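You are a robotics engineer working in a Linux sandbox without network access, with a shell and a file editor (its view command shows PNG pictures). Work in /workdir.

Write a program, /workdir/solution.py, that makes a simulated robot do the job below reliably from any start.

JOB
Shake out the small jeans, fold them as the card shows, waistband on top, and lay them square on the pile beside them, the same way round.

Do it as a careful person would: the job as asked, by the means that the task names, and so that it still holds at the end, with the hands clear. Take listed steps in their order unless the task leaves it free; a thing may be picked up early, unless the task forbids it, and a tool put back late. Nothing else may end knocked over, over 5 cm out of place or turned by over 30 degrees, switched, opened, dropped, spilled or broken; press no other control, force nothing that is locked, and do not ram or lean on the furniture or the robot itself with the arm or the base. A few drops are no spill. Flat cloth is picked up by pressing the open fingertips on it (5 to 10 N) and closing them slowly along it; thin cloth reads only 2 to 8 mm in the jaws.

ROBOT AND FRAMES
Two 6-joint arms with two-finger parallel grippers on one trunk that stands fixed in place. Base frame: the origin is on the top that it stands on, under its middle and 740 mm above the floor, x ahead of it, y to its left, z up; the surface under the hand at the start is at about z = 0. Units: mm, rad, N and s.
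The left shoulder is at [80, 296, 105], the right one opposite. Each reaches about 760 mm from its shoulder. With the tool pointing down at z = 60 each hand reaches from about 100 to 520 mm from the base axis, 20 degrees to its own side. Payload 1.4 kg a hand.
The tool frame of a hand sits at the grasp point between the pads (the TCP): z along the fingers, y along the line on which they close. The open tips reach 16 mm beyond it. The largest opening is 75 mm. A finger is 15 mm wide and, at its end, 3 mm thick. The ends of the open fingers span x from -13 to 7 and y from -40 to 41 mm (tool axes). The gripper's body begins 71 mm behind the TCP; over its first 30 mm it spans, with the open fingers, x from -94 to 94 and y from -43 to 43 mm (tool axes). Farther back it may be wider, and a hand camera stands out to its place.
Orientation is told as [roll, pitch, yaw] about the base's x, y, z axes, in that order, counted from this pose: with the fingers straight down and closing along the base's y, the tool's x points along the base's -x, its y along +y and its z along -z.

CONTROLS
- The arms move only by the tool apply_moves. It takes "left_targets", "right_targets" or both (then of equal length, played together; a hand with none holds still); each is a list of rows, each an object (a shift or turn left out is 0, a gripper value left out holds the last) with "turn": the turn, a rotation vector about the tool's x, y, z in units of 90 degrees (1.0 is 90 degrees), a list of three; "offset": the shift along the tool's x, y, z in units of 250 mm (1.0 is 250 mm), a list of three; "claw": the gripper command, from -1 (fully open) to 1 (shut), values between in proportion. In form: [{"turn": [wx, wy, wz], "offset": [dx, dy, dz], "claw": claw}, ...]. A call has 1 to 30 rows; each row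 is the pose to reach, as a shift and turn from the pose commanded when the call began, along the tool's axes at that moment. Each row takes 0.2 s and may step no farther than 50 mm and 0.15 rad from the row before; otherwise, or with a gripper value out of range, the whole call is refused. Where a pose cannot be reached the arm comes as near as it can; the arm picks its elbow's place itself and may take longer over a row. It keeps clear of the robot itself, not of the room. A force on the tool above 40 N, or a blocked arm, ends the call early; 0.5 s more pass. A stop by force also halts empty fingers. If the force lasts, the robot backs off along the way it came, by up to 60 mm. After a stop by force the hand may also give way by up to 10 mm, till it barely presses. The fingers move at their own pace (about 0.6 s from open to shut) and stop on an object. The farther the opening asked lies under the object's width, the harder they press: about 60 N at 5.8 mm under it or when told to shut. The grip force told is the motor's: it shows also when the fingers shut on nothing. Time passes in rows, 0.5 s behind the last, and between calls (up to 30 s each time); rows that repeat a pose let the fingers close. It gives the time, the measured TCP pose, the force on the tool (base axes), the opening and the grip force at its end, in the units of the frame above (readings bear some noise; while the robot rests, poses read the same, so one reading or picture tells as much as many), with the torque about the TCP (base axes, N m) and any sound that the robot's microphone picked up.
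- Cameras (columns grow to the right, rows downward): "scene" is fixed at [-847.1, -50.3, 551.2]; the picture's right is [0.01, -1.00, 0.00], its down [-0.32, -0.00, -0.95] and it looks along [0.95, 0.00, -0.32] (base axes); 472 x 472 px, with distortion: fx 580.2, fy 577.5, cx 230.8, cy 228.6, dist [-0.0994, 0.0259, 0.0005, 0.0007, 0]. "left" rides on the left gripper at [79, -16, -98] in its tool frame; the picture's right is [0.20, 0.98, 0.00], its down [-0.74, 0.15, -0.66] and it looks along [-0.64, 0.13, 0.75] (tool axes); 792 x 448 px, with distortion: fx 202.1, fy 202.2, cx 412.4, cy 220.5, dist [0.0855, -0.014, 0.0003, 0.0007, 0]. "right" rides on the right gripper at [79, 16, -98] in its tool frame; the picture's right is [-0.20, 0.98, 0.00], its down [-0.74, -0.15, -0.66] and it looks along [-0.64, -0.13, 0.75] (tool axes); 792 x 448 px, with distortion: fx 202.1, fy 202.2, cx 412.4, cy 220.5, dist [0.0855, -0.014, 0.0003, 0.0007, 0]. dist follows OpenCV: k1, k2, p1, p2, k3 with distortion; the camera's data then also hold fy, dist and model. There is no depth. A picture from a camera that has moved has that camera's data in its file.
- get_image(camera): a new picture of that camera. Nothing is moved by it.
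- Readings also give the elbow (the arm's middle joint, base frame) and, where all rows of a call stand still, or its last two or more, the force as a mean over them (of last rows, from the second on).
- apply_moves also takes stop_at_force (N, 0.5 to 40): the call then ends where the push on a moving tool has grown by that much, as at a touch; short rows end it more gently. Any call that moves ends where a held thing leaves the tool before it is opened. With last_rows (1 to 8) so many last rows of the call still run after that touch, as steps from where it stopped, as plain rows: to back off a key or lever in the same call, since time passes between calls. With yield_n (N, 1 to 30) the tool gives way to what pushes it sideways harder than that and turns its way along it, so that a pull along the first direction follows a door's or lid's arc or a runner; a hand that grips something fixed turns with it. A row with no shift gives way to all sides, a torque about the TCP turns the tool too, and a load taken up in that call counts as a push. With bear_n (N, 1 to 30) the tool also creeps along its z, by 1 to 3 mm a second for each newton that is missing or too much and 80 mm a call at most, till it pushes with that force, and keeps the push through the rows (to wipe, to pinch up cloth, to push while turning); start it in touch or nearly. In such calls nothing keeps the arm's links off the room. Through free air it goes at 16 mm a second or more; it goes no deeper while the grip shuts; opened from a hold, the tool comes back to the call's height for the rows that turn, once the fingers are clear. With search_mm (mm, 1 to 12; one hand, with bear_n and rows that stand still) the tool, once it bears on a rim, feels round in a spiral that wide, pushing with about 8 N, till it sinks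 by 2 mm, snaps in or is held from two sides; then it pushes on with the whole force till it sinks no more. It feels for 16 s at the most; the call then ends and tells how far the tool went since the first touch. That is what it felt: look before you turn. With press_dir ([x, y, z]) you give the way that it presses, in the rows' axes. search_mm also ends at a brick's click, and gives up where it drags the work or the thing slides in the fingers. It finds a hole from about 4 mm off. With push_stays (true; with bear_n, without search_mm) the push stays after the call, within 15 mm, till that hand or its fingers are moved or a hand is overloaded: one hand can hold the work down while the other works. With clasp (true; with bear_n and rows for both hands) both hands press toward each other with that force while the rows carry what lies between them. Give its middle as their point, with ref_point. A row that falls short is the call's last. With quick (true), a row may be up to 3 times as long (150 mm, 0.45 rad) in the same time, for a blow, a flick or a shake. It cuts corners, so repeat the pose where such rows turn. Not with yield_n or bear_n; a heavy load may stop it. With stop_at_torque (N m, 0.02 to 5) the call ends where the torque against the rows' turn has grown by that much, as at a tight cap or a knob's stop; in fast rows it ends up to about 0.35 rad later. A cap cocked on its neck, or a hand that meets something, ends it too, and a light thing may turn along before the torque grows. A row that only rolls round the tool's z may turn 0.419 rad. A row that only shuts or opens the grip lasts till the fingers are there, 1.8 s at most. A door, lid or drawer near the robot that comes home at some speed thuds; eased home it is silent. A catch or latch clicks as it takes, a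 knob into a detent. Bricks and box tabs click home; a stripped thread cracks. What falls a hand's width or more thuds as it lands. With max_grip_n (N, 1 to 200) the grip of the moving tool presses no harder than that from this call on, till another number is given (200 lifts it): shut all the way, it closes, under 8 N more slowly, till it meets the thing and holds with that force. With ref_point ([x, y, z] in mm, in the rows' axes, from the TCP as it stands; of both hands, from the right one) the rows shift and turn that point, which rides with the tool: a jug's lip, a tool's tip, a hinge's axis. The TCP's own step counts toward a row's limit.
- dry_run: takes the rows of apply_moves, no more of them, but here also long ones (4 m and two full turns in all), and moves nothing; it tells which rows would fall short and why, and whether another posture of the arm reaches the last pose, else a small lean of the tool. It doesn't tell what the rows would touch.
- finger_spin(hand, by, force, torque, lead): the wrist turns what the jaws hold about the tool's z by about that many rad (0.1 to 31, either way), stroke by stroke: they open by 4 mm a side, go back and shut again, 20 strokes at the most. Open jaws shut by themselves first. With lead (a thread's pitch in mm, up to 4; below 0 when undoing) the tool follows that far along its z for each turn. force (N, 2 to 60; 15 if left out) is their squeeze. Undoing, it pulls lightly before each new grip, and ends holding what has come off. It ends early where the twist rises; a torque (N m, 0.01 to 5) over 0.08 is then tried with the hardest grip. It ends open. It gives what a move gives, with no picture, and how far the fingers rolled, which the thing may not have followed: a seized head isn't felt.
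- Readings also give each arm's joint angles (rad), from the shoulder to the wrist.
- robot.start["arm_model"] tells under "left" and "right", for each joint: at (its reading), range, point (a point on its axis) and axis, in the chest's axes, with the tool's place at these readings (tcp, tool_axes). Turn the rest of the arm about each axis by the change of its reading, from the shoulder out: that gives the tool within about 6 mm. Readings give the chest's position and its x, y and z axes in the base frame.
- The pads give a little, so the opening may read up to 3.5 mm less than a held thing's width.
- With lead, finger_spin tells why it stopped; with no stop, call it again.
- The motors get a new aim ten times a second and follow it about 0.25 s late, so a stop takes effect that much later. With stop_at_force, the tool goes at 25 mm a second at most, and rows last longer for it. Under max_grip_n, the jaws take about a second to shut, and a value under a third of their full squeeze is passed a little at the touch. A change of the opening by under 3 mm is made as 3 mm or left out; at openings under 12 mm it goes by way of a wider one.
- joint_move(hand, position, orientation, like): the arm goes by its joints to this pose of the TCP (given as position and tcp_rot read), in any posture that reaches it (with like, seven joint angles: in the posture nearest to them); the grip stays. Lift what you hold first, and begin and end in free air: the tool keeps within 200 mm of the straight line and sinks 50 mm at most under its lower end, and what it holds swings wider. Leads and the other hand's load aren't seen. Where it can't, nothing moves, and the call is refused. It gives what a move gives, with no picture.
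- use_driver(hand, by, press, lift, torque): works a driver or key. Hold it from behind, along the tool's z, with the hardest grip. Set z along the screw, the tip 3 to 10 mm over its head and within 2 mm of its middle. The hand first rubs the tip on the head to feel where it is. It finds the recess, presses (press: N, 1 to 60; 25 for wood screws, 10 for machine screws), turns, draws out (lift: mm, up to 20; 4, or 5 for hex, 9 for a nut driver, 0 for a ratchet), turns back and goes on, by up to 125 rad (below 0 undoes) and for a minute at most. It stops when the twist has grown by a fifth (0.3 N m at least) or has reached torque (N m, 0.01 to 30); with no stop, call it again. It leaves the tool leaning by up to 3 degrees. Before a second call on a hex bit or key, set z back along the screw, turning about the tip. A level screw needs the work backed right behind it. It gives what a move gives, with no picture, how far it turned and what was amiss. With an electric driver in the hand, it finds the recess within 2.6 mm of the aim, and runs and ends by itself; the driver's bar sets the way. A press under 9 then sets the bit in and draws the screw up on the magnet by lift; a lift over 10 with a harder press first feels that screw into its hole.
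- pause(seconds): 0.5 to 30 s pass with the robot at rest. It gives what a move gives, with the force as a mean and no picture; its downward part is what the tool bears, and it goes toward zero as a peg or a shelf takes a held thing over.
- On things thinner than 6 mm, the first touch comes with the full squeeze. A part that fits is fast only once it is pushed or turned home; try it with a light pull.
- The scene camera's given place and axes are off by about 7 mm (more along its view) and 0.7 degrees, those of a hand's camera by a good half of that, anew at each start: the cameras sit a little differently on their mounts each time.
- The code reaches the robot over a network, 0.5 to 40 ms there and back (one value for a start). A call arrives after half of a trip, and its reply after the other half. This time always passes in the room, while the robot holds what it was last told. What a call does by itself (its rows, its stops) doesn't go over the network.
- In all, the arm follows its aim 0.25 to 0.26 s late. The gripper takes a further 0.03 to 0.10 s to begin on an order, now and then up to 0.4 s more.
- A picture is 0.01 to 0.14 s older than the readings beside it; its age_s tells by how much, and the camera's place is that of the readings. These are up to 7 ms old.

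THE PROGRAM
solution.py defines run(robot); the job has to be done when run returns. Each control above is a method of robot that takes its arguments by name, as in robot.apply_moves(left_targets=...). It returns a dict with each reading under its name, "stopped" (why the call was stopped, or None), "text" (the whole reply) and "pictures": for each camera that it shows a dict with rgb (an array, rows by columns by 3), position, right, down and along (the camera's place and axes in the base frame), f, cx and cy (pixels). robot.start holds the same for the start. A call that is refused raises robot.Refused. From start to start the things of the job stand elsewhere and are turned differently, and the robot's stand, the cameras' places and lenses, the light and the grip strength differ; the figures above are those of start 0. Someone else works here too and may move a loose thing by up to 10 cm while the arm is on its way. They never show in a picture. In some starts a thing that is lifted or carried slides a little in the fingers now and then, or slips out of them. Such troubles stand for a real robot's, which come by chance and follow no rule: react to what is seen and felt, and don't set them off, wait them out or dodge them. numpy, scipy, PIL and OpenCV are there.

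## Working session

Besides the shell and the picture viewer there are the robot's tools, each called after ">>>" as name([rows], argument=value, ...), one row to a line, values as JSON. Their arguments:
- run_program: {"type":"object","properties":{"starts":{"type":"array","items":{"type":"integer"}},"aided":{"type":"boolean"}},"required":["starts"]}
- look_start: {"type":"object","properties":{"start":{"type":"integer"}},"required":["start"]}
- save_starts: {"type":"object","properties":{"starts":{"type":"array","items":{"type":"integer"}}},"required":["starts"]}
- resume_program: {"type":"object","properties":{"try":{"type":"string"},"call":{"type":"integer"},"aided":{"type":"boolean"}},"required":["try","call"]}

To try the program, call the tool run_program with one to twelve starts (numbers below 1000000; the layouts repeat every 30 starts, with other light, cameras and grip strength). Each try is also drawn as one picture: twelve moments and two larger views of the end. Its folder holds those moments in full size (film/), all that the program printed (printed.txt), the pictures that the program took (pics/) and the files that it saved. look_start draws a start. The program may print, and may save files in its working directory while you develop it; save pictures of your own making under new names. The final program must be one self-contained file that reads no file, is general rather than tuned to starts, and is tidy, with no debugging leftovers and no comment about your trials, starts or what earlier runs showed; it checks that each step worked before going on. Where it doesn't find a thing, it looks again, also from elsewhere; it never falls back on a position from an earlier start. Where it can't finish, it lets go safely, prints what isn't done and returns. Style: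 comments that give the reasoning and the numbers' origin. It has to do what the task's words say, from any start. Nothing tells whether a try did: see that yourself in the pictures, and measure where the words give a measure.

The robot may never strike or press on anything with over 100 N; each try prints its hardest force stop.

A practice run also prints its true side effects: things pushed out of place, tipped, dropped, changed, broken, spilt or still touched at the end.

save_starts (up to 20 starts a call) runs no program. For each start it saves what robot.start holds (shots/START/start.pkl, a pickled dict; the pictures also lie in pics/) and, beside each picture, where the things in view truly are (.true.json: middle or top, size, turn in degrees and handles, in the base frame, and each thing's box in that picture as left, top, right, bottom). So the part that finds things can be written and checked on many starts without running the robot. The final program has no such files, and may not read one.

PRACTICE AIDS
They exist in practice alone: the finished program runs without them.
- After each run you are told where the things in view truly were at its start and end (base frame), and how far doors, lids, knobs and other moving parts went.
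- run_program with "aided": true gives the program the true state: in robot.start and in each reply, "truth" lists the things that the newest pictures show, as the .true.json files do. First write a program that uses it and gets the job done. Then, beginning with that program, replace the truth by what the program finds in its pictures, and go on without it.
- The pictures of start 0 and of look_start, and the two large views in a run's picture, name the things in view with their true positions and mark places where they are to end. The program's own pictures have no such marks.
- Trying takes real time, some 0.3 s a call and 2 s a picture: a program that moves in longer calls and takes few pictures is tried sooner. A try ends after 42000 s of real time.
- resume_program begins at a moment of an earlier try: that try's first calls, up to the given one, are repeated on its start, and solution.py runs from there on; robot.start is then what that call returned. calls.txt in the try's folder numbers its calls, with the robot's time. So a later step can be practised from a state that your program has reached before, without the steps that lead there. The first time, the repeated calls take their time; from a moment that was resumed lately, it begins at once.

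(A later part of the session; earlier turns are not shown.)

```bash
cd /workdir && cat dev/dbg.py dev/mid.py dev/front.py
```

```text
import time, os, pickle
T0=time.time()
LOG=open('log.txt','w')
def log(*a):
    print(*a, file=LOG, flush=True)
CALLS=[0]; COST=[0]; SHOWN=['right']
def note(rig, tag, reply=None):
    CALLS[0]+=1
    if reply is not None:
        rig.truth=reply.get('truth') or getattr(rig,'truth',None)
        cam=list(reply['pictures'])[0]
        if cam in SIDES: CAMS.append(dict(reply['pictures'][cam],rgb=0,side=cam,joints=rig.joints(cam))); keep_cams(rig)
        t=[t for t in reply.get('truth') or [] if t['name']=='small jeans']
        log(CALLS[0],'pic',cam,*([{k:np.round(t[0][k]).astype(int).tolist() for k in ('top_z','own_corners','neck')}|{'open':t[0].get('lies_open')}] if t else []))
        return
    L = rig.last
    log(CALLS[0], tag, 't', L['t'], 'wall', round(time.time()-T0), *[f"| tip {np.round(rig.tip(s)).astype(int).tolist()} F {np.round(rig.force(s),1).tolist()} w {rig.width(s)}" for s in SHOWN], L['stopped'] or '', *[l for l in L['text'].split('\n') if 'reach' in l or 'sound' in l or 'heard' in l])
def variant():
    return int(os.getcwd().split('start')[-1].split('_')[0])//30
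def true_room(rig):
    for t in rig.robot.start.get('truth') or []:
        if 'card' in t['name']:
            a=heading(np.radians(t['yaw'])); rig.room.card=(np.array(t['centre'][:2])-96.5*left_of(a),a)
        if 'folded' in t['name'] and t['centre'][2]>60:
            rig.room.pile=(np.array(t['centre'][:2]),heading(np.radians(t['yaw']+90)),123,98,77)
def jeans_truth(rig):
    return [t for t in (getattr(rig,'truth',None) or rig.robot.start['truth']) if t['name']=='small jeans'][0]
D=np.radians
VIEWS=dict(band=[-0.62,-0.4,0,-0.22,-0.25,1.9],left=[0.5,-0.4,0,-0.22,-0.25,1.9],right=[-0.35,-0.4,0,-0.22,-0.25,1.9],mid0=[0.19,-0.37,0.19,-0.15,-0.62,0.25],pile=[-0.67,0.48,-0.82,-0.52,-0.63,1.45],centre=[0.05,-0.4,0,-0.22,-0.25,1.9])
PARK_LEFT=np.array([-0.3,-0.25,-0.6,-1.75,0,0])
CAMS=[]
def keep_cams(rig):
    pickle.dump([(np.array(p['position']),{k:v for k,v in dict(moved(p,camera_error(p['side'],p['joints'],0.,0.,rig.mount[p['side']])),rgb=0).items() if k in('position','right','down','along','joints')}) for p in CAMS],open('cams.pkl','wb'))
def look(rig,name):
    rig.go('right',VIEWS[name],opening=14.); return rig.picture('right')
def heap_frame(rig):
    """maps layout-0 heap coordinates to this start's"""
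    t=[t for t in rig.robot.start['truth'] if t['name']=='small jeans'][0]
    a0,b0=np.array([241.,-387]),np.array([279.,-27]); a,b=np.array(t['own_corners'][0][:2]),np.array(t['neck'][:2])
    th=bearing(b-a)-bearing(b0-a0); Rz=turn_about(2,th)[:2,:2]
    return (lambda p: b+Rz@(np.array(p[:2])-b0)), th
def shifted(side,q,d): return np.clip(reach(side,tip_of(side,q)+d,wrist_angles(q)),Q_LOW,Q_HIGH)
def shake(rig, side, d=(0,0,-70), n=3):
    q=rig.aim[side]; low=shifted(side,q,np.array(d))
    rig.play({side:[low,low,q,q]*n+[q,q]},quick=True)
def report(side,q,tips,cost):
    log('plan cost',round(cost,1),'tip err',np.linalg.norm(tip_of(side,q)-tips,axis=1).round().astype(int).tolist())
def pinch(rig, side, q, opening=75., force=7., rows=5):
    """q[0] contact, q[1], q[2] above it"""
    low=shifted(side,q[0],22*UP); want=tip_of(side,low)
    rig.play({side:rig.way_to(side,q[2],opening=opening,floor=70)+[q[1],low,low]})
    off=np.zeros(6)
    for k in range(2):
        log('  hover err',(rig.tip(side)-want).round(1),'dq',np.degrees(rig.joints(side)-low).round(1))
        if np.linalg.norm((rig.tip(side)-want)[:2])<2.: break
        off+=0.8*(low-rig.joints(side)); rig.play({side:[low+off]*2})
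    P=lambda f:pressed(side,q[0]+off,-f*UP)
    rig.play({side:[shifted(side,q[0],10*UP)+off,q[0]+off,P(force-1.5)]})
    log('  contact err',(rig.tip(side)-tip_of(side,q[0])).round(1))
    J=lambda k:pressed(side,shifted(side,q[0],fk(side,q[0])[1][:,0]*0.7*(-1)**k)+off,-force*UP)
    try: rig.play({side:[(J(k),w) for k,w in enumerate(np.linspace(opening,0,rows+1)[1:])]+[P(force)]})
    except Trouble as e:
        log('  trouble',e); rig.play({side:[(P(force),0.),P(force+1)]})
    log('HELD',rig.width(side),'err',(rig.tip(side)-tip_of(side,q[0])).round(1))
    return rig.width(side)
LVIEWS=[[-0.6,-0.4,0,-0.22,0.25,-1.9],[-1.15,-0.4,0,-0.22,0.25,-1.9],[-1.2,-0.37,0.19,-0.15,0.62,-0.25],[-1.25,-0.45,0,-0.22,-0.25,1.9]]
def survey_left(rig,first,known):
    pics=[first]
    for q in LVIEWS:
        rig.go('left',q,opening=14.); pics.append(rig.picture('left'))
    calibrate(rig,'left',pics,known); rig.go('left',PARK_LEFT)
    pickle.dump((BIAS,SHIFT,rig.mount),open('cal.pkl','wb')); keep_cams(rig)
def survey(rig):
    first={s:dict(rig.robot.start['pictures'][s],joints=rig.joints(s),camera=s) for s in SIDES}
    rig.go('left',PARK_LEFT)
    pics=[first['right']]+[look(rig,n) for n in ('pile','right','mid0','left')]
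    pics=calibrate(rig,'right',pics)
    rig.go('right',VIEWS['right'],opening=14.)
    survey_left(rig,first['left'],pics and pics[2:] or ())
    return pics
def let_go(rig, side, q, w=40):
    rig.play({side:[(rig.aim[side],w)]*3+list(q)})
def route(rig, side, knots, step=45., lean=0.):
    """knots: rows of x,y,z,closing az,tilt,wx,wy,wz,slack; returns joint path and index of each knot"""
    knots=np.array(knots,float); pts=polyline(knots,step); idx=[int(np.abs(pts-k).sum(1).argmin()) for k in knots]
    q,c=rig.steer(side,pts[:,:3],facing(pts[:,3],pts[:,4]),pts[:,5:8],pts[:,8],free=True,lean=lean)
    R=fk(side,q)[1]; W=facing(pts[:,3],pts[:,4]); R=R@(np.eye(3) if R[0][:,1]@W[0][:,1]>0 else HALF_TURN)@turn_about(1,lean); log(' plan',round(c,1),'tip err',np.linalg.norm(tip_of(side,q)-pts[:,:3],axis=1)[idx].round().astype(int).tolist(),'x err',[int(np.degrees(np.arccos(min(1,abs(R[i][:,0]@W[i][:,0]))))) for i in idx],'tilt',[int(np.degrees(np.arctan2(R[i][:2,2]@heading(pts[i,3]),-R[i][2,2]))) for i in idx])
    return q,idx
def K(xy,z,az,tilt=0.,w=(4,.3,.3),slack=5.):
    return [xy[0],xy[1],z,az,D(tilt),*np.broadcast_to(w,3),slack]
def start_knots(g,z,az,tilt=0.):
    return [K(g,z,az,tilt,30,1),K(g,z+40,az,tilt,20,1),K(g,z+85,az,tilt,(4,1,1),4)]
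def near(a,b): return b+wrap(a-b)
def waist_truth(rig):
    t=jeans_truth(rig); return [np.array(c[:2]) for c in t['own_corners'][2:]+[t['neck']]]
def guarded(f):
    def run(robot):
        try: f(robot)
        except Exception:
            import traceback; log(traceback.format_exc()); print('crash')
    return run

def glide(rig, side, knots, step=45., grip=np.eye(3), start='aim', others=None, opening=12., tag=''):
    """knots: (tip, turn, weights, slack)"""
    pts=[np.r_[knots[0][0],np.broadcast_to(knots[0][2],3),knots[0][3]]]; turns=[knots[0][1]]; idx=[0]
    for a,b in zip(knots,knots[1:]):
        r=rotvec(a[1].T@b[1]); n=max(1,int(round(max(np.linalg.norm(np.subtract(b[0],a[0]))/step,np.linalg.norm(r)/.4))))
        pa,pb=pts[-1],np.r_[b[0],np.broadcast_to(b[2],3),b[3]]
        for k in np.arange(1,n+1)/n:
            p=pa+(pb-pa)*k; p[3:6]=pa[3:6]**(1-k)*pb[3:6]**k; pts.append(p); turns.append(a[1]@rotmat(r*k))
        idx.append(len(pts)-1)
    pts=np.array(pts); turns=np.array(turns)
    if isinstance(start,str): start=rig.aim[side]
    q,c=steer(rig.room,side,pts[:,:3],turns,pts[:,3:6],pts[:,6],start,rig.balls(OTHER[side]) if others is None else others,opening,grip)
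    R=fk(side,q)[1]@grip; COST[0]=c
    log(' plan',tag,side,round(c,1),'tip err',np.linalg.norm(tip_of(side,q)-pts[:,:3],axis=1)[idx].round().astype(int).tolist(),'axes err',[np.degrees(np.arccos(np.clip((R[i]*turns[i]).sum(0),-1,1))).round().astype(int).tolist() for i in idx])
    return q,idx
def snaps(rig,*cams):
    return [rig.picture(c) for c in cams or ('scene','left','right')]
def settle(rig,side,n=2,tol=2.5,tries=2):
    """trim the aim till the joints read what was asked"""
    want=rig.aim[side].copy()
    for k in range(tries):
        if np.linalg.norm(rig.tip(side)-tip_of(side,want))<tol: break
        rig.play({side:[rig.aim[side]+0.85*(want-rig.joints(side))]*n})
    return rig.aim[side]-want
def run_no():
    try: return int(os.getcwd().split('/')[-1][:3])
    except ValueError: return int(os.environ.get('RUN',0))
def watch(rig,side,target,place):
    """a posture whose camera looks at target from about place, target in the free upper part of the picture"""
    def cost(q):
        p,R=fk(side,q); c,A=camera_pose(side,p,R); d=A@unit(np.array(target,float)-c)
        return np.r_[(c-place)/60,(d-unit([0,-.45,1]))*10,A[0][2]*0+A[1][2]*2,max(25-rig.room.clearance(side,q,14.,rig.balls(OTHER[side]),85.,False),0)/3]
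    rng=np.random.default_rng(0); best=min((least_squares(cost,rng.uniform(Q_LOW,Q_HIGH)*.5+np.array([0,0,0,-.75,0,0]),bounds=(Q_LOW,Q_HIGH),max_nfev=60) for k in range(8)),key=lambda f:f.cost)
    log(' watch',best.cost.round(1),best.x.round(2),camera_pose(side,*fk(side,best.x))[0].round()); return best.x
def hook(rig,side,edge,out,d,layers,rest,opening=None,force=7.,cap=25.,tag='hook',lean=0.,flip=None,grip=np.eye(3)):
    """edge pinch: inner fingertip stays d inside the edge, the outer one sweeps the table. rest(R, tip) gives the knots that follow."""
    h=2.1*layers+1.5; az=bearing(out); W0=opening or min(75.,d+28.); I=at_height(edge-d*out,h)
    def at(w,F):
        th=min(np.arcsin(min(1,h/w)),D(cap)); R=facing(az,-th); return I+R[:,1]*w/2+UP*.5,R@F@turn_about(1,-lean)
    plans=[]
    for F in (np.eye(3),HALF_TURN) if flip is None else (flip,):
        p,R=at(W0,F); pe,Re=at(2.1*layers*1.5,F)
        plans.append((glide(rig,side,[(p+85*UP,R,(4,1,1),4),(p+40*UP,R,20,1),(p,R,30,1),(pe,Re,30,1),(pe+45*UP,Re,5,2)]+rest(F),start=None,tag=tag),COST[0],F))
    (q,i),_,F=min(plans,key=lambda a:a[1])
    ws=np.arange(W0,0,-8.)[1:]; poses=[at(max(w+3,2.1*layers*1.5),F) for w in ws]
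    qs,_=steer(rig.room,side,[a[0] for a in poses],[a[1] for a in poses],60,.5,q[i[2]],None,12.)
    rig.play({side:rig.way_to(side,q[0],opening=W0,floor=70)+[q[i[1]]]+[shifted(side,q[i[2]],22*UP)]*2})
    off=settle(rig,side,tol=2.); c=q[i[2]]
    rig.play({side:[shifted(side,c,10*UP)+off,c+off,pressed(side,c+off,-(force-1)*UP)]})
    log('  contact err',(rig.tip(side)-tip_of(side,c)).round(1)); rig.picture(side)
    J=lambda k,a:pressed(side,shifted(side,a,fk(side,a)[1][:,0]*0.7*(-1)**k)+off,-force*UP)
    rows=[(J(k,a),w) for k,(a,w) in enumerate(zip(qs,ws))]+[(J(len(qs),qs[-1]),0.),J(len(qs)+1,qs[-1])]
    try: rig.play({side:rows})
    except Trouble as e:
        log('  trouble',e); rig.play({side:[(rows[-2][0],0.),rows[-1]]})
    log('HELD',rig.width(side),'err',(rig.tip(side)-tip_of(side,qs[-1])).round(1)); rig.picture(side)
    return q[i[3]:],[k-i[3] for k in i[5:]]

def resumed(robot,name,aims,opening=(75.,14.)):
    rig=Rig(robot); d='/workdir/runs/'+name; b,sh,m=pickle.load(open(d+'/cal.pkl','rb')); BIAS.update(b); SHIFT.update(sh); rig.mount.update(m if isinstance(m,dict) else {'right':m})
    st=pickle.load(open('/workdir/shots/%d/start.pkl'%(int(name.split('start')[1])%30),'rb')); rig.first=st
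    import json
    class R: start={'truth':[t for c in ('scene','left','right') for t in json.load(open('/workdir/shots/%d/pics/000_%s.true.json'%(int(name.split('start')[1])%30,c)))['things']]}
    rig.robot=R; true_room(rig); rig.robot=robot
    for s,q,w in zip(SIDES,aims,opening):
        rig.opening[s]=w
        if 'fake' not in os.getcwd(): rig.aim[s]=np.array(q,float); rig.sent[s]=as_read(s,rig.aim[s])
    return rig

side='right'; loose=(.6,.1,.2)
def peel(rig,H,th):
    g=H([317,-105]); a=th+D(102); c=H([190,-90]); e=H([215,-400])
    q,i=route(rig,side,start_knots(g,6,a)+[K(c,300,a,0,loose,10),K((c+e)/2,220,a-.6,0,loose,15),K(e,45,a-1.2,0,loose,10),K(e,130,a-1.2,0,loose,15)])
    pinch(rig,side,q); rig.follow({side:q[:i[-2]+1]},40); let_go(rig,side,q[i[-2]+1:],50)
def see(rig,c,b,hl,hw,z=5.):
    pts=[at_height(c+i*hl*b+j*hw*left_of(b),z) for i in(-1,0,1) for j in(-1,0,1)]
    rig.go('right',viewpoint(rig,'right',pts),opening=14.); return rig.picture('right')
def edge_fit(ch,c,w,n,lo,hi):
    pts=ch.POINTS[ch.denim]; s,t=(pts-c)@w,(pts-c)@n; keep=(t>-40)&(t<30); s,t=s[keep],t[keep]
    bins=np.arange(lo,hi,5.); top=np.array([t[abs(s-x)<2.5].max(initial=-70) for x in bins]); ok=top>-70
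    if ok.sum()<5: return c,w,n
    f=least_squares(lambda x:x[0]+x[1]*bins[ok]-top[ok],[0,0],loss='soft_l1',f_scale=1.5).x; log(' edge',f.round(2),top.round())
    return c+f[0]*n,unit(w+f[1]*n),unit(n-f[1]*w)
def band_of(rig,fake):
    t=jeans_truth(rig); c=np.array(t['own_corners'][2][:2]); neck=np.array(t['neck'][:2]); w=unit(neck-c); n=-left_of(w)
    w=unit(neck+14*n-c); n=-left_of(w); pic=see(rig,c+70*w-30*n,w,110,60)
    rig.chart=Chart(pic,8.); return (c,w,n) if fake else edge_fit(rig.chart,c,w,n,12,85)
def zlays(rig,variants,w=-5.,below=28.,lean=RISE,length=608.):
    m,v=rig.room.pile[:2]; top=rig.room.pile[4]; u=-left_of(v); az=bearing(u); T=lambda t,z,s=0:at_height(m+v*t+u*(w+s),top+z); hang=length-below; rad=230-below
    C=lambda roll=0:pointing(az,0,D(roll)); W=(4,20,4); G=turn_about(1,lean)
    rig.go('left',watch(rig,'left',(430,-420,300),np.array([190,20,470.])),opening=14.); shake(rig,'right',n=2); snaps(rig,'scene','left')
    arc=lambda a:(T(-112+rad*np.sin(D(a)),24+rad*np.cos(D(a))),pointing(az,D(-22*a/90),D(-a*.9)),(3,6,3),1.5)
    for j,(dip,turn,drop) in enumerate(variants):
        r=tip_of('right',rig.aim['right'])
        K=[(r+10*UP,pointing(D(-10)),.3,8)] if j==0 else [(arc(50)[0]+30*UP,arc(50)[1],.5,8),(T(-20,330),C(),1,8),(T(-60,hang+30),C(),1,8)]
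        K+=[(T(-180,hang+20),C(),W,3),(T(-175,hang-dip),C(),W,2),(T(-50,hang-dip-8),C(),W,2),(T(turn,hang-105),C(),W,2),(T(turn-15,hang-105-drop),C(),W,2),(T(-125,rad+22),C(10),W,2),arc(15),arc(40),arc(65),arc(86)]
        back=-(K[-1][1]@G.T)[:,2]
        K+=[(K[-1][0]+back*70+8*UP,K[-1][1],(5,2,2),2),(K[-1][0]+back*100+90*UP,K[-1][1],.3,5)]
        q,i=glide(rig,'right',K,tag='zlay',grip=G); i=i[-12:]
        def tell(tag):
            snaps(rig,'left'); t=jeans_truth(rig); P=lambda k:np.round([(np.array(k[:2])-m)@v,(np.array(k[:2])-m)@u,k[2]-top]).astype(int).tolist()
            log('Z',j,tag,'tip',P(rig.tip('right')),[P(k) for k in t['own_corners']+[t['neck']]],[P(k)[:2] for k in t['corners']],t['top_z']-top)
        rig.follow({'right':q[:i[0]+1]},40); off=settle(rig,'right',tries=1); tell('hang')
        rig.follow({'right':q[i[0]:i[3]+1]+off},28); tell('hem')
        fade=np.linspace(1,.6,i[5]-i[3]+1)[:,None]; rig.follow({'right':q[i[3]:i[5]+1]+off*fade},30); tell('mid')
        fade=np.linspace(.6,.2,i[9]-i[5]+1)[:,None]; rig.follow({'right':q[i[5]:i[9]+1]+off*fade},28); tell('end'); snaps(rig,'right')
    rig.play({'right':[(rig.aim['right'],35.)]}); rig.follow({'right':q[i[9]:]+off*.2},25); tell('free')

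def nip(rig,side,edge,out,d,thick,h,rest,W0,F,force=6.,push=0.,cap=15.,tag='nip',lean=0.,end=None):
    """inner fingertip presses d inside the edge on cloth this thick; the outer one lies h lower"""
    az=bearing(out); I=at_height(edge-d*out,thick+6*np.sin(lean)); end=end or 1.4*thick
    def at(w):
        R=facing(az,-min(np.arcsin(min(1,h/w)),D(cap))); return I+R[:,1]*w/2,R@F@turn_about(1,-lean)
    p,R=at(W0); pe,Re=at(end)
    q,i=glide(rig,side,[(p+85*UP,R,(4,1,1),4),(p+40*UP,R,20,1),(p,R,60,1),(pe,Re,30,1),(pe+45*UP,Re,5,2)]+rest,start=None,tag=tag)
    ws=np.arange(W0,0,-8.)[1:]; poses=[at(W0)]+[at(max(w+3,end)) for w in ws]
    qs,_=steer(rig.room,side,[a[0] for a in poses],[a[1] for a in poses],100,.5,q[i[2]],None,12.); c,qs=qs[0],qs[1:]
    rig.play({side:rig.way_to(side,q[0],opening=W0,floor=70)+[q[i[1]]]+[shifted(side,c,22*UP)]*2})
    off=settle(rig,side,tol=2.)
    rig.play({side:[shifted(side,c,10*UP)+off,c+off,pressed(side,c+off,-(force-1)*UP)]})
    tilt=lambda:np.degrees(np.arcsin(-fk(side,rig.joints(side))[1][2,1]*np.sign(fk(side,rig.joints(side))[1][:2,1]@out))).round(1)
    err=lambda a:np.round([(e:=rig.tip(side)-tip_of(side,a))[:2]@out,e[:2]@left_of(out),e[2]],1)
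    log('  contact err',err(c),'tilt',tilt(),'F',rig.force(side)); rig.picture(side)
    J=lambda k,a:pressed(side,shifted(side,a,fk(side,a)[1][:,0]*0.7*(-1)**k)+off,at_height(-out*push*force,-force))
    rows=[(J(k,a),w) for k,(a,w) in enumerate(zip(qs,ws))]+[(J(len(qs),qs[-1]),0.),J(len(qs)+1,qs[-1])]
    try: rig.play({side:rows})
    except Trouble as e:
        log('  trouble',e); rig.play({side:[(rows[-2][0],0.),rows[-1]]})
    log('HELD',tag,rig.width(side),'err',err(qs[-1]),'tilt',tilt()); rig.picture(side)
    return q[i[3]:],[k-i[3] for k in i[5:]]
def corner_fit(ch,c,w,n):
    pts=ch.POINTS[ch.denim]; s,t=(pts-c)@w,(pts-c)@n; s=s[(t>-15)&(t<-4)&(abs(s)<30)]
    return c+w*np.percentile(s,2) if len(s)>10 else c
def uvz(k): return np.round([k[:2]@U,k[:2]@V,k[2]]).astype(int).tolist()

def A_(u,v,z,az,rise,w=(3,1,1),sl=6,roll=90): return (UV(u,v,z),pointing(D(az),D(rise),D(roll)),w,sl)
TOP=A_(140,85,670,50,10,2)
def take_corner(rig,c,w,n,sg,d,h,s=12.):
    out=-w*np.cos(D(sg))+n*np.sin(D(sg)); g=at_height(c,0); az=bearing(w); T=TOP[0]
    rest=[(g*.75+T*.25+10*UP,pointing(az,D(-65),D(90)),.4,10),(g*.35+T*.65+20*UP,pointing((az+D(50))/2,D(-15),D(90)),.4,12),TOP]
    return nip(rig,side,c-s*n+d*np.tan(D(sg))*n*.5,out,d,4.,h,rest,d+24,flip_for(out,-n),tag='B')
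def tip_corner(pic,near,b,l,z=9.,within=55.):
    """outermost denim along the diagonal; edges measured just beside it"""
    ch=Chart(pic,z); light=ch.rgb.sum(-1); m=ch.denim&(light>.2*np.percentile(light[ch.seen],80))
    m=ndimage.binary_opening(m,iterations=2); P=ch.POINTS[m]; P=P[np.linalg.norm(P-near,axis=1)<within]
    if len(P)<30: return near
    far=P@heading(D(-8)); return P[far>far.max()-3].mean(0)+4*heading(D(-8))
def spread(rig,N,fake):
    lay=[A_(200,95,480,35,-10,.5,12),A_(320,105,330,25,-50,.5,10),A_(430,105,200,45,-85),A_(445,25,160,45,-70),A_(452,-45,90,45,-55),A_(455,-98,22,45,-50,(10,2,2),3)]
    shake(rig,side,n=2); snaps(rig,'scene'); B,A,neck=truth3(rig); r=rig.tip(side); log('HANG',[uvz(k-r) for k in (B,A,neck)],rig.width(side))
    qq,ii=glide(rig,side,[TOP]+lay,tag='lay')
    rig.follow({side:qq[:ii[3]+1]},42); rig.follow({side:qq[ii[3]:]},32); pic=rig.picture('left')
    B,A,neck=truth3(rig); log('LAY',np.linalg.norm(A-B).round(),[uvz(k) for k in (rig.tip(side),B,A,neck)],jeans_truth(rig).get('lies_open'))
def regrip(rig,skew,d,s,fake,rest,h=6.,thick=8.,force=6.,push=0.):
    az=D(-130); b=heading(az); l=-left_of(b); out=-b*np.cos(skew)+l*np.sin(skew); F=flip_for(out,l); W0=d+26.; end=1.4*thick
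    def at(I,w,th,yaw=out):
        R=facing(bearing(yaw),-th); return I+R[:,1]*w/2,R@F
    g=tip_of(side,rig.aim[side]); c=UV(432,112,0)[:2]; firm=(8,.3,.3)
    M=lambda k,z:at_height(g[:2]+(c+s*l+d*b-g[:2])*k,z)
    q,i=glide(rig,side,[(*at(M(.15,75),0,D(-25),-b),firm,5),(*at(M(.55,105),0,0,-b),firm,5)],tag='back'); rig.follow({side:q},30)
    def look(tag,c):
        pic=rig.picture(side); c=c if fake else tip_corner(pic,c,b,l); log('SEEN',tag,uvz(at_height(c,0)),[uvz(k) for k in [rig.tip(side)]+truth3(rig)]); return c
    c=look(1,c)
    q,i=glide(rig,side,[(*at(M(.8,85),0,0),firm,4),(*at(M(.97,55),0,0),(20,2,2),2)],tag='back'); rig.follow({side:q},30); c=look(2,c)
    I=at_height(c+s*l+d*b,thick); G=at_height(I,0); tilt=lambda w:min(np.arcsin(min(1,h/w)),D(22))
    rest=[(G+150*UP+at_height(l*30,0),frame(at_height(b*.3-l*.5,-1),at_height(l,-.3)),.5,8)]+rest
    opens=np.r_[np.arange(16,W0-3,9.),W0]; shuts=np.arange(W0,0,-8.)[1:]
    poses=[at(I+24*UP,4,0),at(I+10*UP,4,0),at(I,4,0)]+[at(I,w-3,D(-9)*k) for w,k in zip(opens,np.linspace(.3,1,len(opens)))]+[at(I,W0,0),at(I,W0,tilt(W0))]+[at(I,max(w+3,end),tilt(max(w+3,end))) for w in shuts]
    qs,cost=steer(rig.room,side,[a[0] for a in poses],[a[1] for a in poses],100,.5,None,None,12.); log(' regrip cost',cost)
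    rig.follow({side:qs[:1]},20); rig.play({side:[qs[0]]}); off=settle(rig,side,tol=2.); look(3,c)
    J=lambda k,a,f=force,p=0.:pressed(side,shifted(side,a,fk(side,a)[1][:,0]*0.7*(-1)**k)+off,at_height(-out*p*f,-f))
    err=lambda a:np.round([(e:=rig.tip(side)-tip_of(side,a))[:2]@out,e[:2]@left_of(out),e[2]],1)
    rig.play({side:[qs[1]+off,qs[2]+off,J(0,qs[2],force-1)]}); log('  contact err',err(qs[2]),rig.force(side)); look(4,c)
    n=len(opens)+5
    rig.play({side:[(J(k,a),w) for k,(a,w) in enumerate(zip(qs[3:n],np.r_[opens,W0,W0]))]}); log('  open err',err(qs[n-1]),rig.force(side)); look(5,c)
    rows=[(J(k,a,force,push),w) for k,(a,w) in enumerate(zip(qs[n:],shuts))]+[(J(len(shuts),qs[-1]),0.),J(len(shuts)+1,qs[-1])]
    try: rig.play({side:rows})
    except Trouble as e:
        log('  trouble',e); rig.play({side:[(rows[-2][0],0.),rows[-1]]})
    log('HELD both',rig.width(side),'err',err(qs[-1])); look(6,c)
    p,R=poses[-1]; q,i=glide(rig,side,[(p+5*UP,R,30,1),(p+45*UP,R,5,2)]+rest,start=qs[-1],tag='hoist'); return q
def opening_steps(robot):
    rig = Rig(robot); true_room(rig); N=variant()%12; fake='fake' in os.getcwd()
    survey(rig); H,th=heap_frame(rig)
    peel(rig,H,th)
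    rig.go("left",watch(rig,"left",(260,-170,100),np.array([260,230,440.])),opening=14.)
    for k in range(3):
        c,w,n=band_of(rig,fake)
        if not fake: c=corner_fit(rig.chart,c,w,n)
        q,i=take_corner(rig,c,w,n,0,29.,1.5,s=14.)
        if rig.width(side)>1.5: break
        let_go(rig,side,q[1:2])
    rig.follow({side:q}); spread(rig,N,fake); return rig,N,fake
```

```bash
cd /workdir && cat dev/e16.py; sed -n 1,60p dev/late.py
```

```text
LAZ=D(-54); LX=heading(LAZ); LY=left_of(LX); L0=UV(254,103,0)[:2]
def LP(x,z,y=0): return at_height(L0+(x-254)*LX+y*LY,z)
def lane(k): k=np.array(k,float); return np.round([(k[:2]-L0)@LX+254,(k[:2]-L0)@LY,k[2]]).astype(int).tolist()
def LK(x,z,az,rise,roll=0,w=(1,3,1),sl=3,y=0): return (LP(x,z,y),pointing(D(az),D(rise),D(roll)),w,sl)
def state(rig,tag,*cams):
    snaps(rig,*cams); t=jeans_truth(rig); log('S',tag,'tip',lane(rig.tip(side)),[lane(k) for k in t['own_corners']+[t['neck']]],[lane(k)[:2] for k in t['corners']],t['top_z'],rig.width(side))
def over(x): return [LK(470,250,36,0),LK(390,225,36,-10,-30),LK(300,150,36,-25,-60),LK(x+12,75,36,-35,-85,2),LK(x,38,36,-40,-90,3,1.5)]
def path(kind,az):
    if kind=='R': return [LK(20,660,az,28),LK(130,590,az-10,15),LK(260,500,(az+36)/2,10),LK(380,400,36,8),LK(480,305,36,5),LK(520,240,36,0)]+over(250)
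    return [LK(500,660,az,28),LK(400,595,az+5,15),LK(150,468,50,10),LK(290,435,36,8),LK(355,360,36,5),LK(500,235,36,0)]+over(265)
def lay(rig,kind,az,again):
    Kn=path(kind,az)
    if again:
        q,i=glide(rig,side,[LK(300,170,36,-25,-60,.5,8),LK(380,330,36,0,0,.5,8),LK(280 if kind=='R' else 430,560,45,15,0,.5,8),Kn[0]],tag='up'); rig.follow({side:q})
    q,i=glide(rig,side,Kn,tag='lay'+kind); rig.play({side:[q[0]]*3}); off=settle(rig,side,tries=1); state(rig,f'hang{kind}{az}','scene','left')
    q=q+off*np.linspace(1,.15,len(q))[:,None]
    rig.follow({side:q[:i[2]+1]},32); state(rig,'hem','left'); rig.follow({side:q[i[2]:i[5]+1]},34); state(rig,'mid','left'); rig.follow({side:q[i[5]:]},30); state(rig,'end','left')
def carry(rig,E,out,kind,d,h,force,lean):
    m,v=rig.room.pile[:2]; top=rig.room.pile[4]; u=-left_of(v); F=flip_for(out,-LY); G=F@turn_about(1,-lean); T=lambda t,z,s=-5:at_height(m+v*t+u*s,top+z)
    C=lambda az,tilt:facing(az,D(-tilt))@G; a0,a1=bearing(out),bearing(v); g=lambda t,z:at_height(E-t*out,z); W=(1,4,1)
    rest=[(g(75,130),C(a0,20),W,5),(g(170,225),C(a0-.2,0),W,6),(g(250,325),C((a0+a1)/2,0),(.3,2,.3),6),(T(-130,245),C(a1,0),W,3),(T(-115,185),C(a1,15),W,2),(T(-50,135),C(a1,25),W,2),(T(25,95),C(a1,40),W,2),(T(70,55),C(a1,55),3,1.5),(T(88,22),C(a1,60),3,1.5)]
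    back=-rest[-1][1][:,2]; rest+=[(rest[-1][0]+back*60+10*UP,C(a1,60),2,3),(rest[-1][0]+back*70+110*UP,C(a1,40),.3,6)]
    q,i=nip(rig,side,E,out,d,17. if kind=='R' else 26.,h,rest,75.,F,force,cap=15. if kind=='R' else 45.,tag='all',lean=lean,end=22.)
    def tell(tag,*c):
        snaps(rig,*c); t=jeans_truth(rig); P=lambda k:np.round([(np.array(k[:2])-m)@v,(np.array(k[:2])-m)@u,k[2]-top]).astype(int).tolist()
        log('P',tag,'tip',P(rig.tip('right')),[P(k) for k in t['own_corners']+[t['neck']]],[P(k)[:2] for k in t['corners']],t['top_z']-top,rig.width(side))
    rig.follow({side:q[:i[2]+1]},32); tell('up','scene','left'); rig.follow({side:q[i[2]:i[3]+1]},30); off=settle(rig,side,tries=1); tell('over','left')
    q[i[3]:]+=off*np.linspace(1,0,len(q)-i[3])[:,None]
    rig.follow({side:q[i[3]:i[6]+1]},25); tell('half','left'); rig.follow({side:q[i[6]:i[8]+1]},22); tell('down','left')
    rig.play({side:[(shifted(side,rig.aim[side],8*UP),42.)]*2}); rig.follow({side:q[i[8]+1:]},25); tell('free','left')
    see(rig,m,v,150,125,100.); log('END',jeans_truth(rig))
@guarded
def run(robot):
    rig,N,fake=opening_steps(robot); kind='RZ'[N%2]; n=N//2
    azs=np.roll([55,85,110] if kind=='R' else [10,45,28],n)[:2]
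    q=regrip(rig,D(10),28.,16.,fake,[LK(380,400,20,-10,0,.5,12),LK(260 if kind=='R' else 440,620,40,22,0,.5,10),path(kind,azs[0])[0]]); rig.follow({side:q}); shake(rig,side,n=2)
    for j,az in enumerate(azs): lay(rig,kind,az,j)
    p,R=fk(side,rig.aim[side]); t=tip_of(side,rig.aim[side]); q,i=glide(rig,side,[(t-R[:,2]*20+6*UP,R,3,2),(t-R[:,2]*70+15*UP,R,3,2),(t-R[:,2]*70+70*UP,R,.3,6)],tag='off')
    rig.play({side:[(shifted(side,rig.aim[side],4*UP),32.)]*2+list(q)})
    see(rig,LP(290,0,20)[:2],LX,220,110,15.); state(rig,'free','left'); B,A,neck=truth3(rig); E=(neck*.3+(A+B)*.35)[:2]
    if fake: E=LP(240,0,15)[:2]
    if kind=='Z' and not fake:
        x=sorted(lane(k)[0] for k in jeans_truth(rig)['corners']); x=(x[0]+x[1])/2; E=E+np.clip(x-lane(at_height(E,0))[0],-15,0)*LX
    if kind=='R': carry(rig,E,-LX,kind,28.,(6,9,12)[n%3],(7,11)[n//3],D(30))
    else: carry(rig,E,-LX,kind,(42,50,56)[n%3],22.,(7,11)[n//3],D(25))

U=heading(D(-45)); V=heading(D(45)); RISE=D(33)
def UV(u,v,z): return at_height(u*U+v*V,z)
def H3(az): return at_height(heading(az),0)
def frame(z,x):
    z=unit(z); x=unit(x-(x@z)*z); return np.stack([x,np.cross(z,x),z],1)
def flip_for(out,l):
    return np.eye(3) if facing(bearing(out))[:2,0]@l>0 else HALF_TURN
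def hand_free(rig,side):
    b,r=rig.balls(side); return b[4:],r[4:]
def truth3(rig):
    t=jeans_truth(rig); return [np.array(c,float) for c in t['own_corners'][2:]+[t['neck']]]
def both(rig,right,left,step=45.,opening=10.):
    """knots of both hands, played together"""
    P={s:[np.r_[k[0][0],np.broadcast_to(k[0][2],3),k[0][3]]] for s,k in zip(SIDES,(left,right))}; T={'left':[left[0][1]],'right':[right[0][1]]}; idx=[0]
    for j in range(1,len(right)):
        seg={'left':left[j-1:j+1],'right':right[j-1:j+1]}
        n=max(1,int(round(max(max(np.linalg.norm(b[0]-a[0])/step,np.linalg.norm(rotvec(a[1].T@b[1]))/.4) for a,b in seg.values()))))
        for s,(a,b) in seg.items():
            pa,pb=P[s][-1],np.r_[b[0],np.broadcast_to(b[2],3),b[3]]; r=rotvec(a[1].T@b[1])
            for k in np.arange(1,n+1)/n:
                p=pa+(pb-pa)*k; p[3:6]=pa[3:6]**(1-k)*pb[3:6]**k; P[s].append(p); T[s].append(a[1]@rotmat(r*k))
        idx.append(len(P['left'])-1)
    Q={}; others=None
    for s in ('right','left'):
        p=np.array(P[s]); Q[s],c=steer(rig.room,s,p[:,:3],np.array(T[s]),p[:,3:6],p[:,6],rig.aim[s],others,opening)
        b,r=arm_balls(s,Q[s],opening); others=(b,r+ARM_MARGIN); R=fk(s,Q[s])[1]
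        log(' plan both',s,round(c,1),'tip err',np.linalg.norm(tip_of(s,Q[s])-p[:,:3],axis=1)[idx].round().astype(int).tolist(),'axes err',[np.degrees(np.arccos(np.clip((R[i]*T[s][i]).sum(0),-1,1))).round().astype(int).tolist() for i in idx])
    return Q,idx
def part(Q,a,b): return {s:q[a:b+1] for s,q in Q.items()}
def shake2(rig,moves):
    rows={s:[] for s in SIDES}
    for s in SIDES:
        q=rig.aim[s]
        for d in moves: rows[s]+=[shifted(s,q,np.array(d,float))]*2+[q]*2
        rows[s]+=[q,q]
    rig.play(rows,quick=True)
def band_outline(ch,centre,n):
    """the waistband's two corners as the silhouette shows them"""
    pts=ch.POINTS[ch.denim]
    for k in range(2):
        b=left_of(n); s,t=(pts-centre)@b,(pts-centre)@n; keep=(abs(s)<175)&(t>-70)&(t<45); s,t=s[keep],t[keep]
        bins=np.arange(-84,85,6.); top=np.array([t[abs(s-x)<3].max(initial=-70) for x in bins]); ok=top>-70
        fit=least_squares(lambda x:x[0]+x[1]*bins[ok]-top[ok],[0,0],loss='soft_l1',f_scale=2.).x
        centre=centre+n*fit[0]; n=unit(n-fit[1]*b)
    b=left_of(n); s,t=(pts-centre)@b,(pts-centre)@n; s=s[(abs(s)<175)&(t>-18)&(t<12)]; lo,hi=np.percentile(s,[.5,99.5])
    return centre+hi*b,centre+lo*b,n

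def corner_up(rig,c,w,n,top,psi,s=20.,d=17.):
    g=at_height(c+s*w-d*n,0); az=bearing(n); loose=(.5,.5,.5)
    rest=lambda F:[(g+160*UP,frame(H3(az)*.3-UP,at_height(w,0)),loose,8),(g*.5+top*.5+60*UP,pointing((az+psi)/2,D(-25),D(50)),loose,15),(top,pointing(psi,D(15)),5,4)]
    q,i=hook(rig,'right',c+s*w,n,d,2,rest,tag='corner',flip=flip_for(n,w),cap=15.)
    rig.follow({'right':q}); shake(rig,'right',n=2)
def grab_flap(rig,top,psi,roll,aL):
    R=pointing(aL); h=H3(aL); guess=top-190*UP-40*H3(psi)
    ql,_=glide(rig,'left',[(guess-150*h,R,5,4)],start=None,opening=75.,tag='ready'); rig.go('left',ql[0])
    for r in (0,-45,-90):
        if r<roll: break
        if r: q,_=glide(rig,'right',[(top,pointing(psi,D(15),D(r)),5,3)],tag='roll'); rig.follow({'right':q}); shake(rig,'right',n=1)
        snaps(rig,'scene','left'); B,A,N=truth3(rig); log('FLAP roll',r,'A',(A-rig.tip('right')).round(),'neck',(N-rig.tip('right')).round())
```

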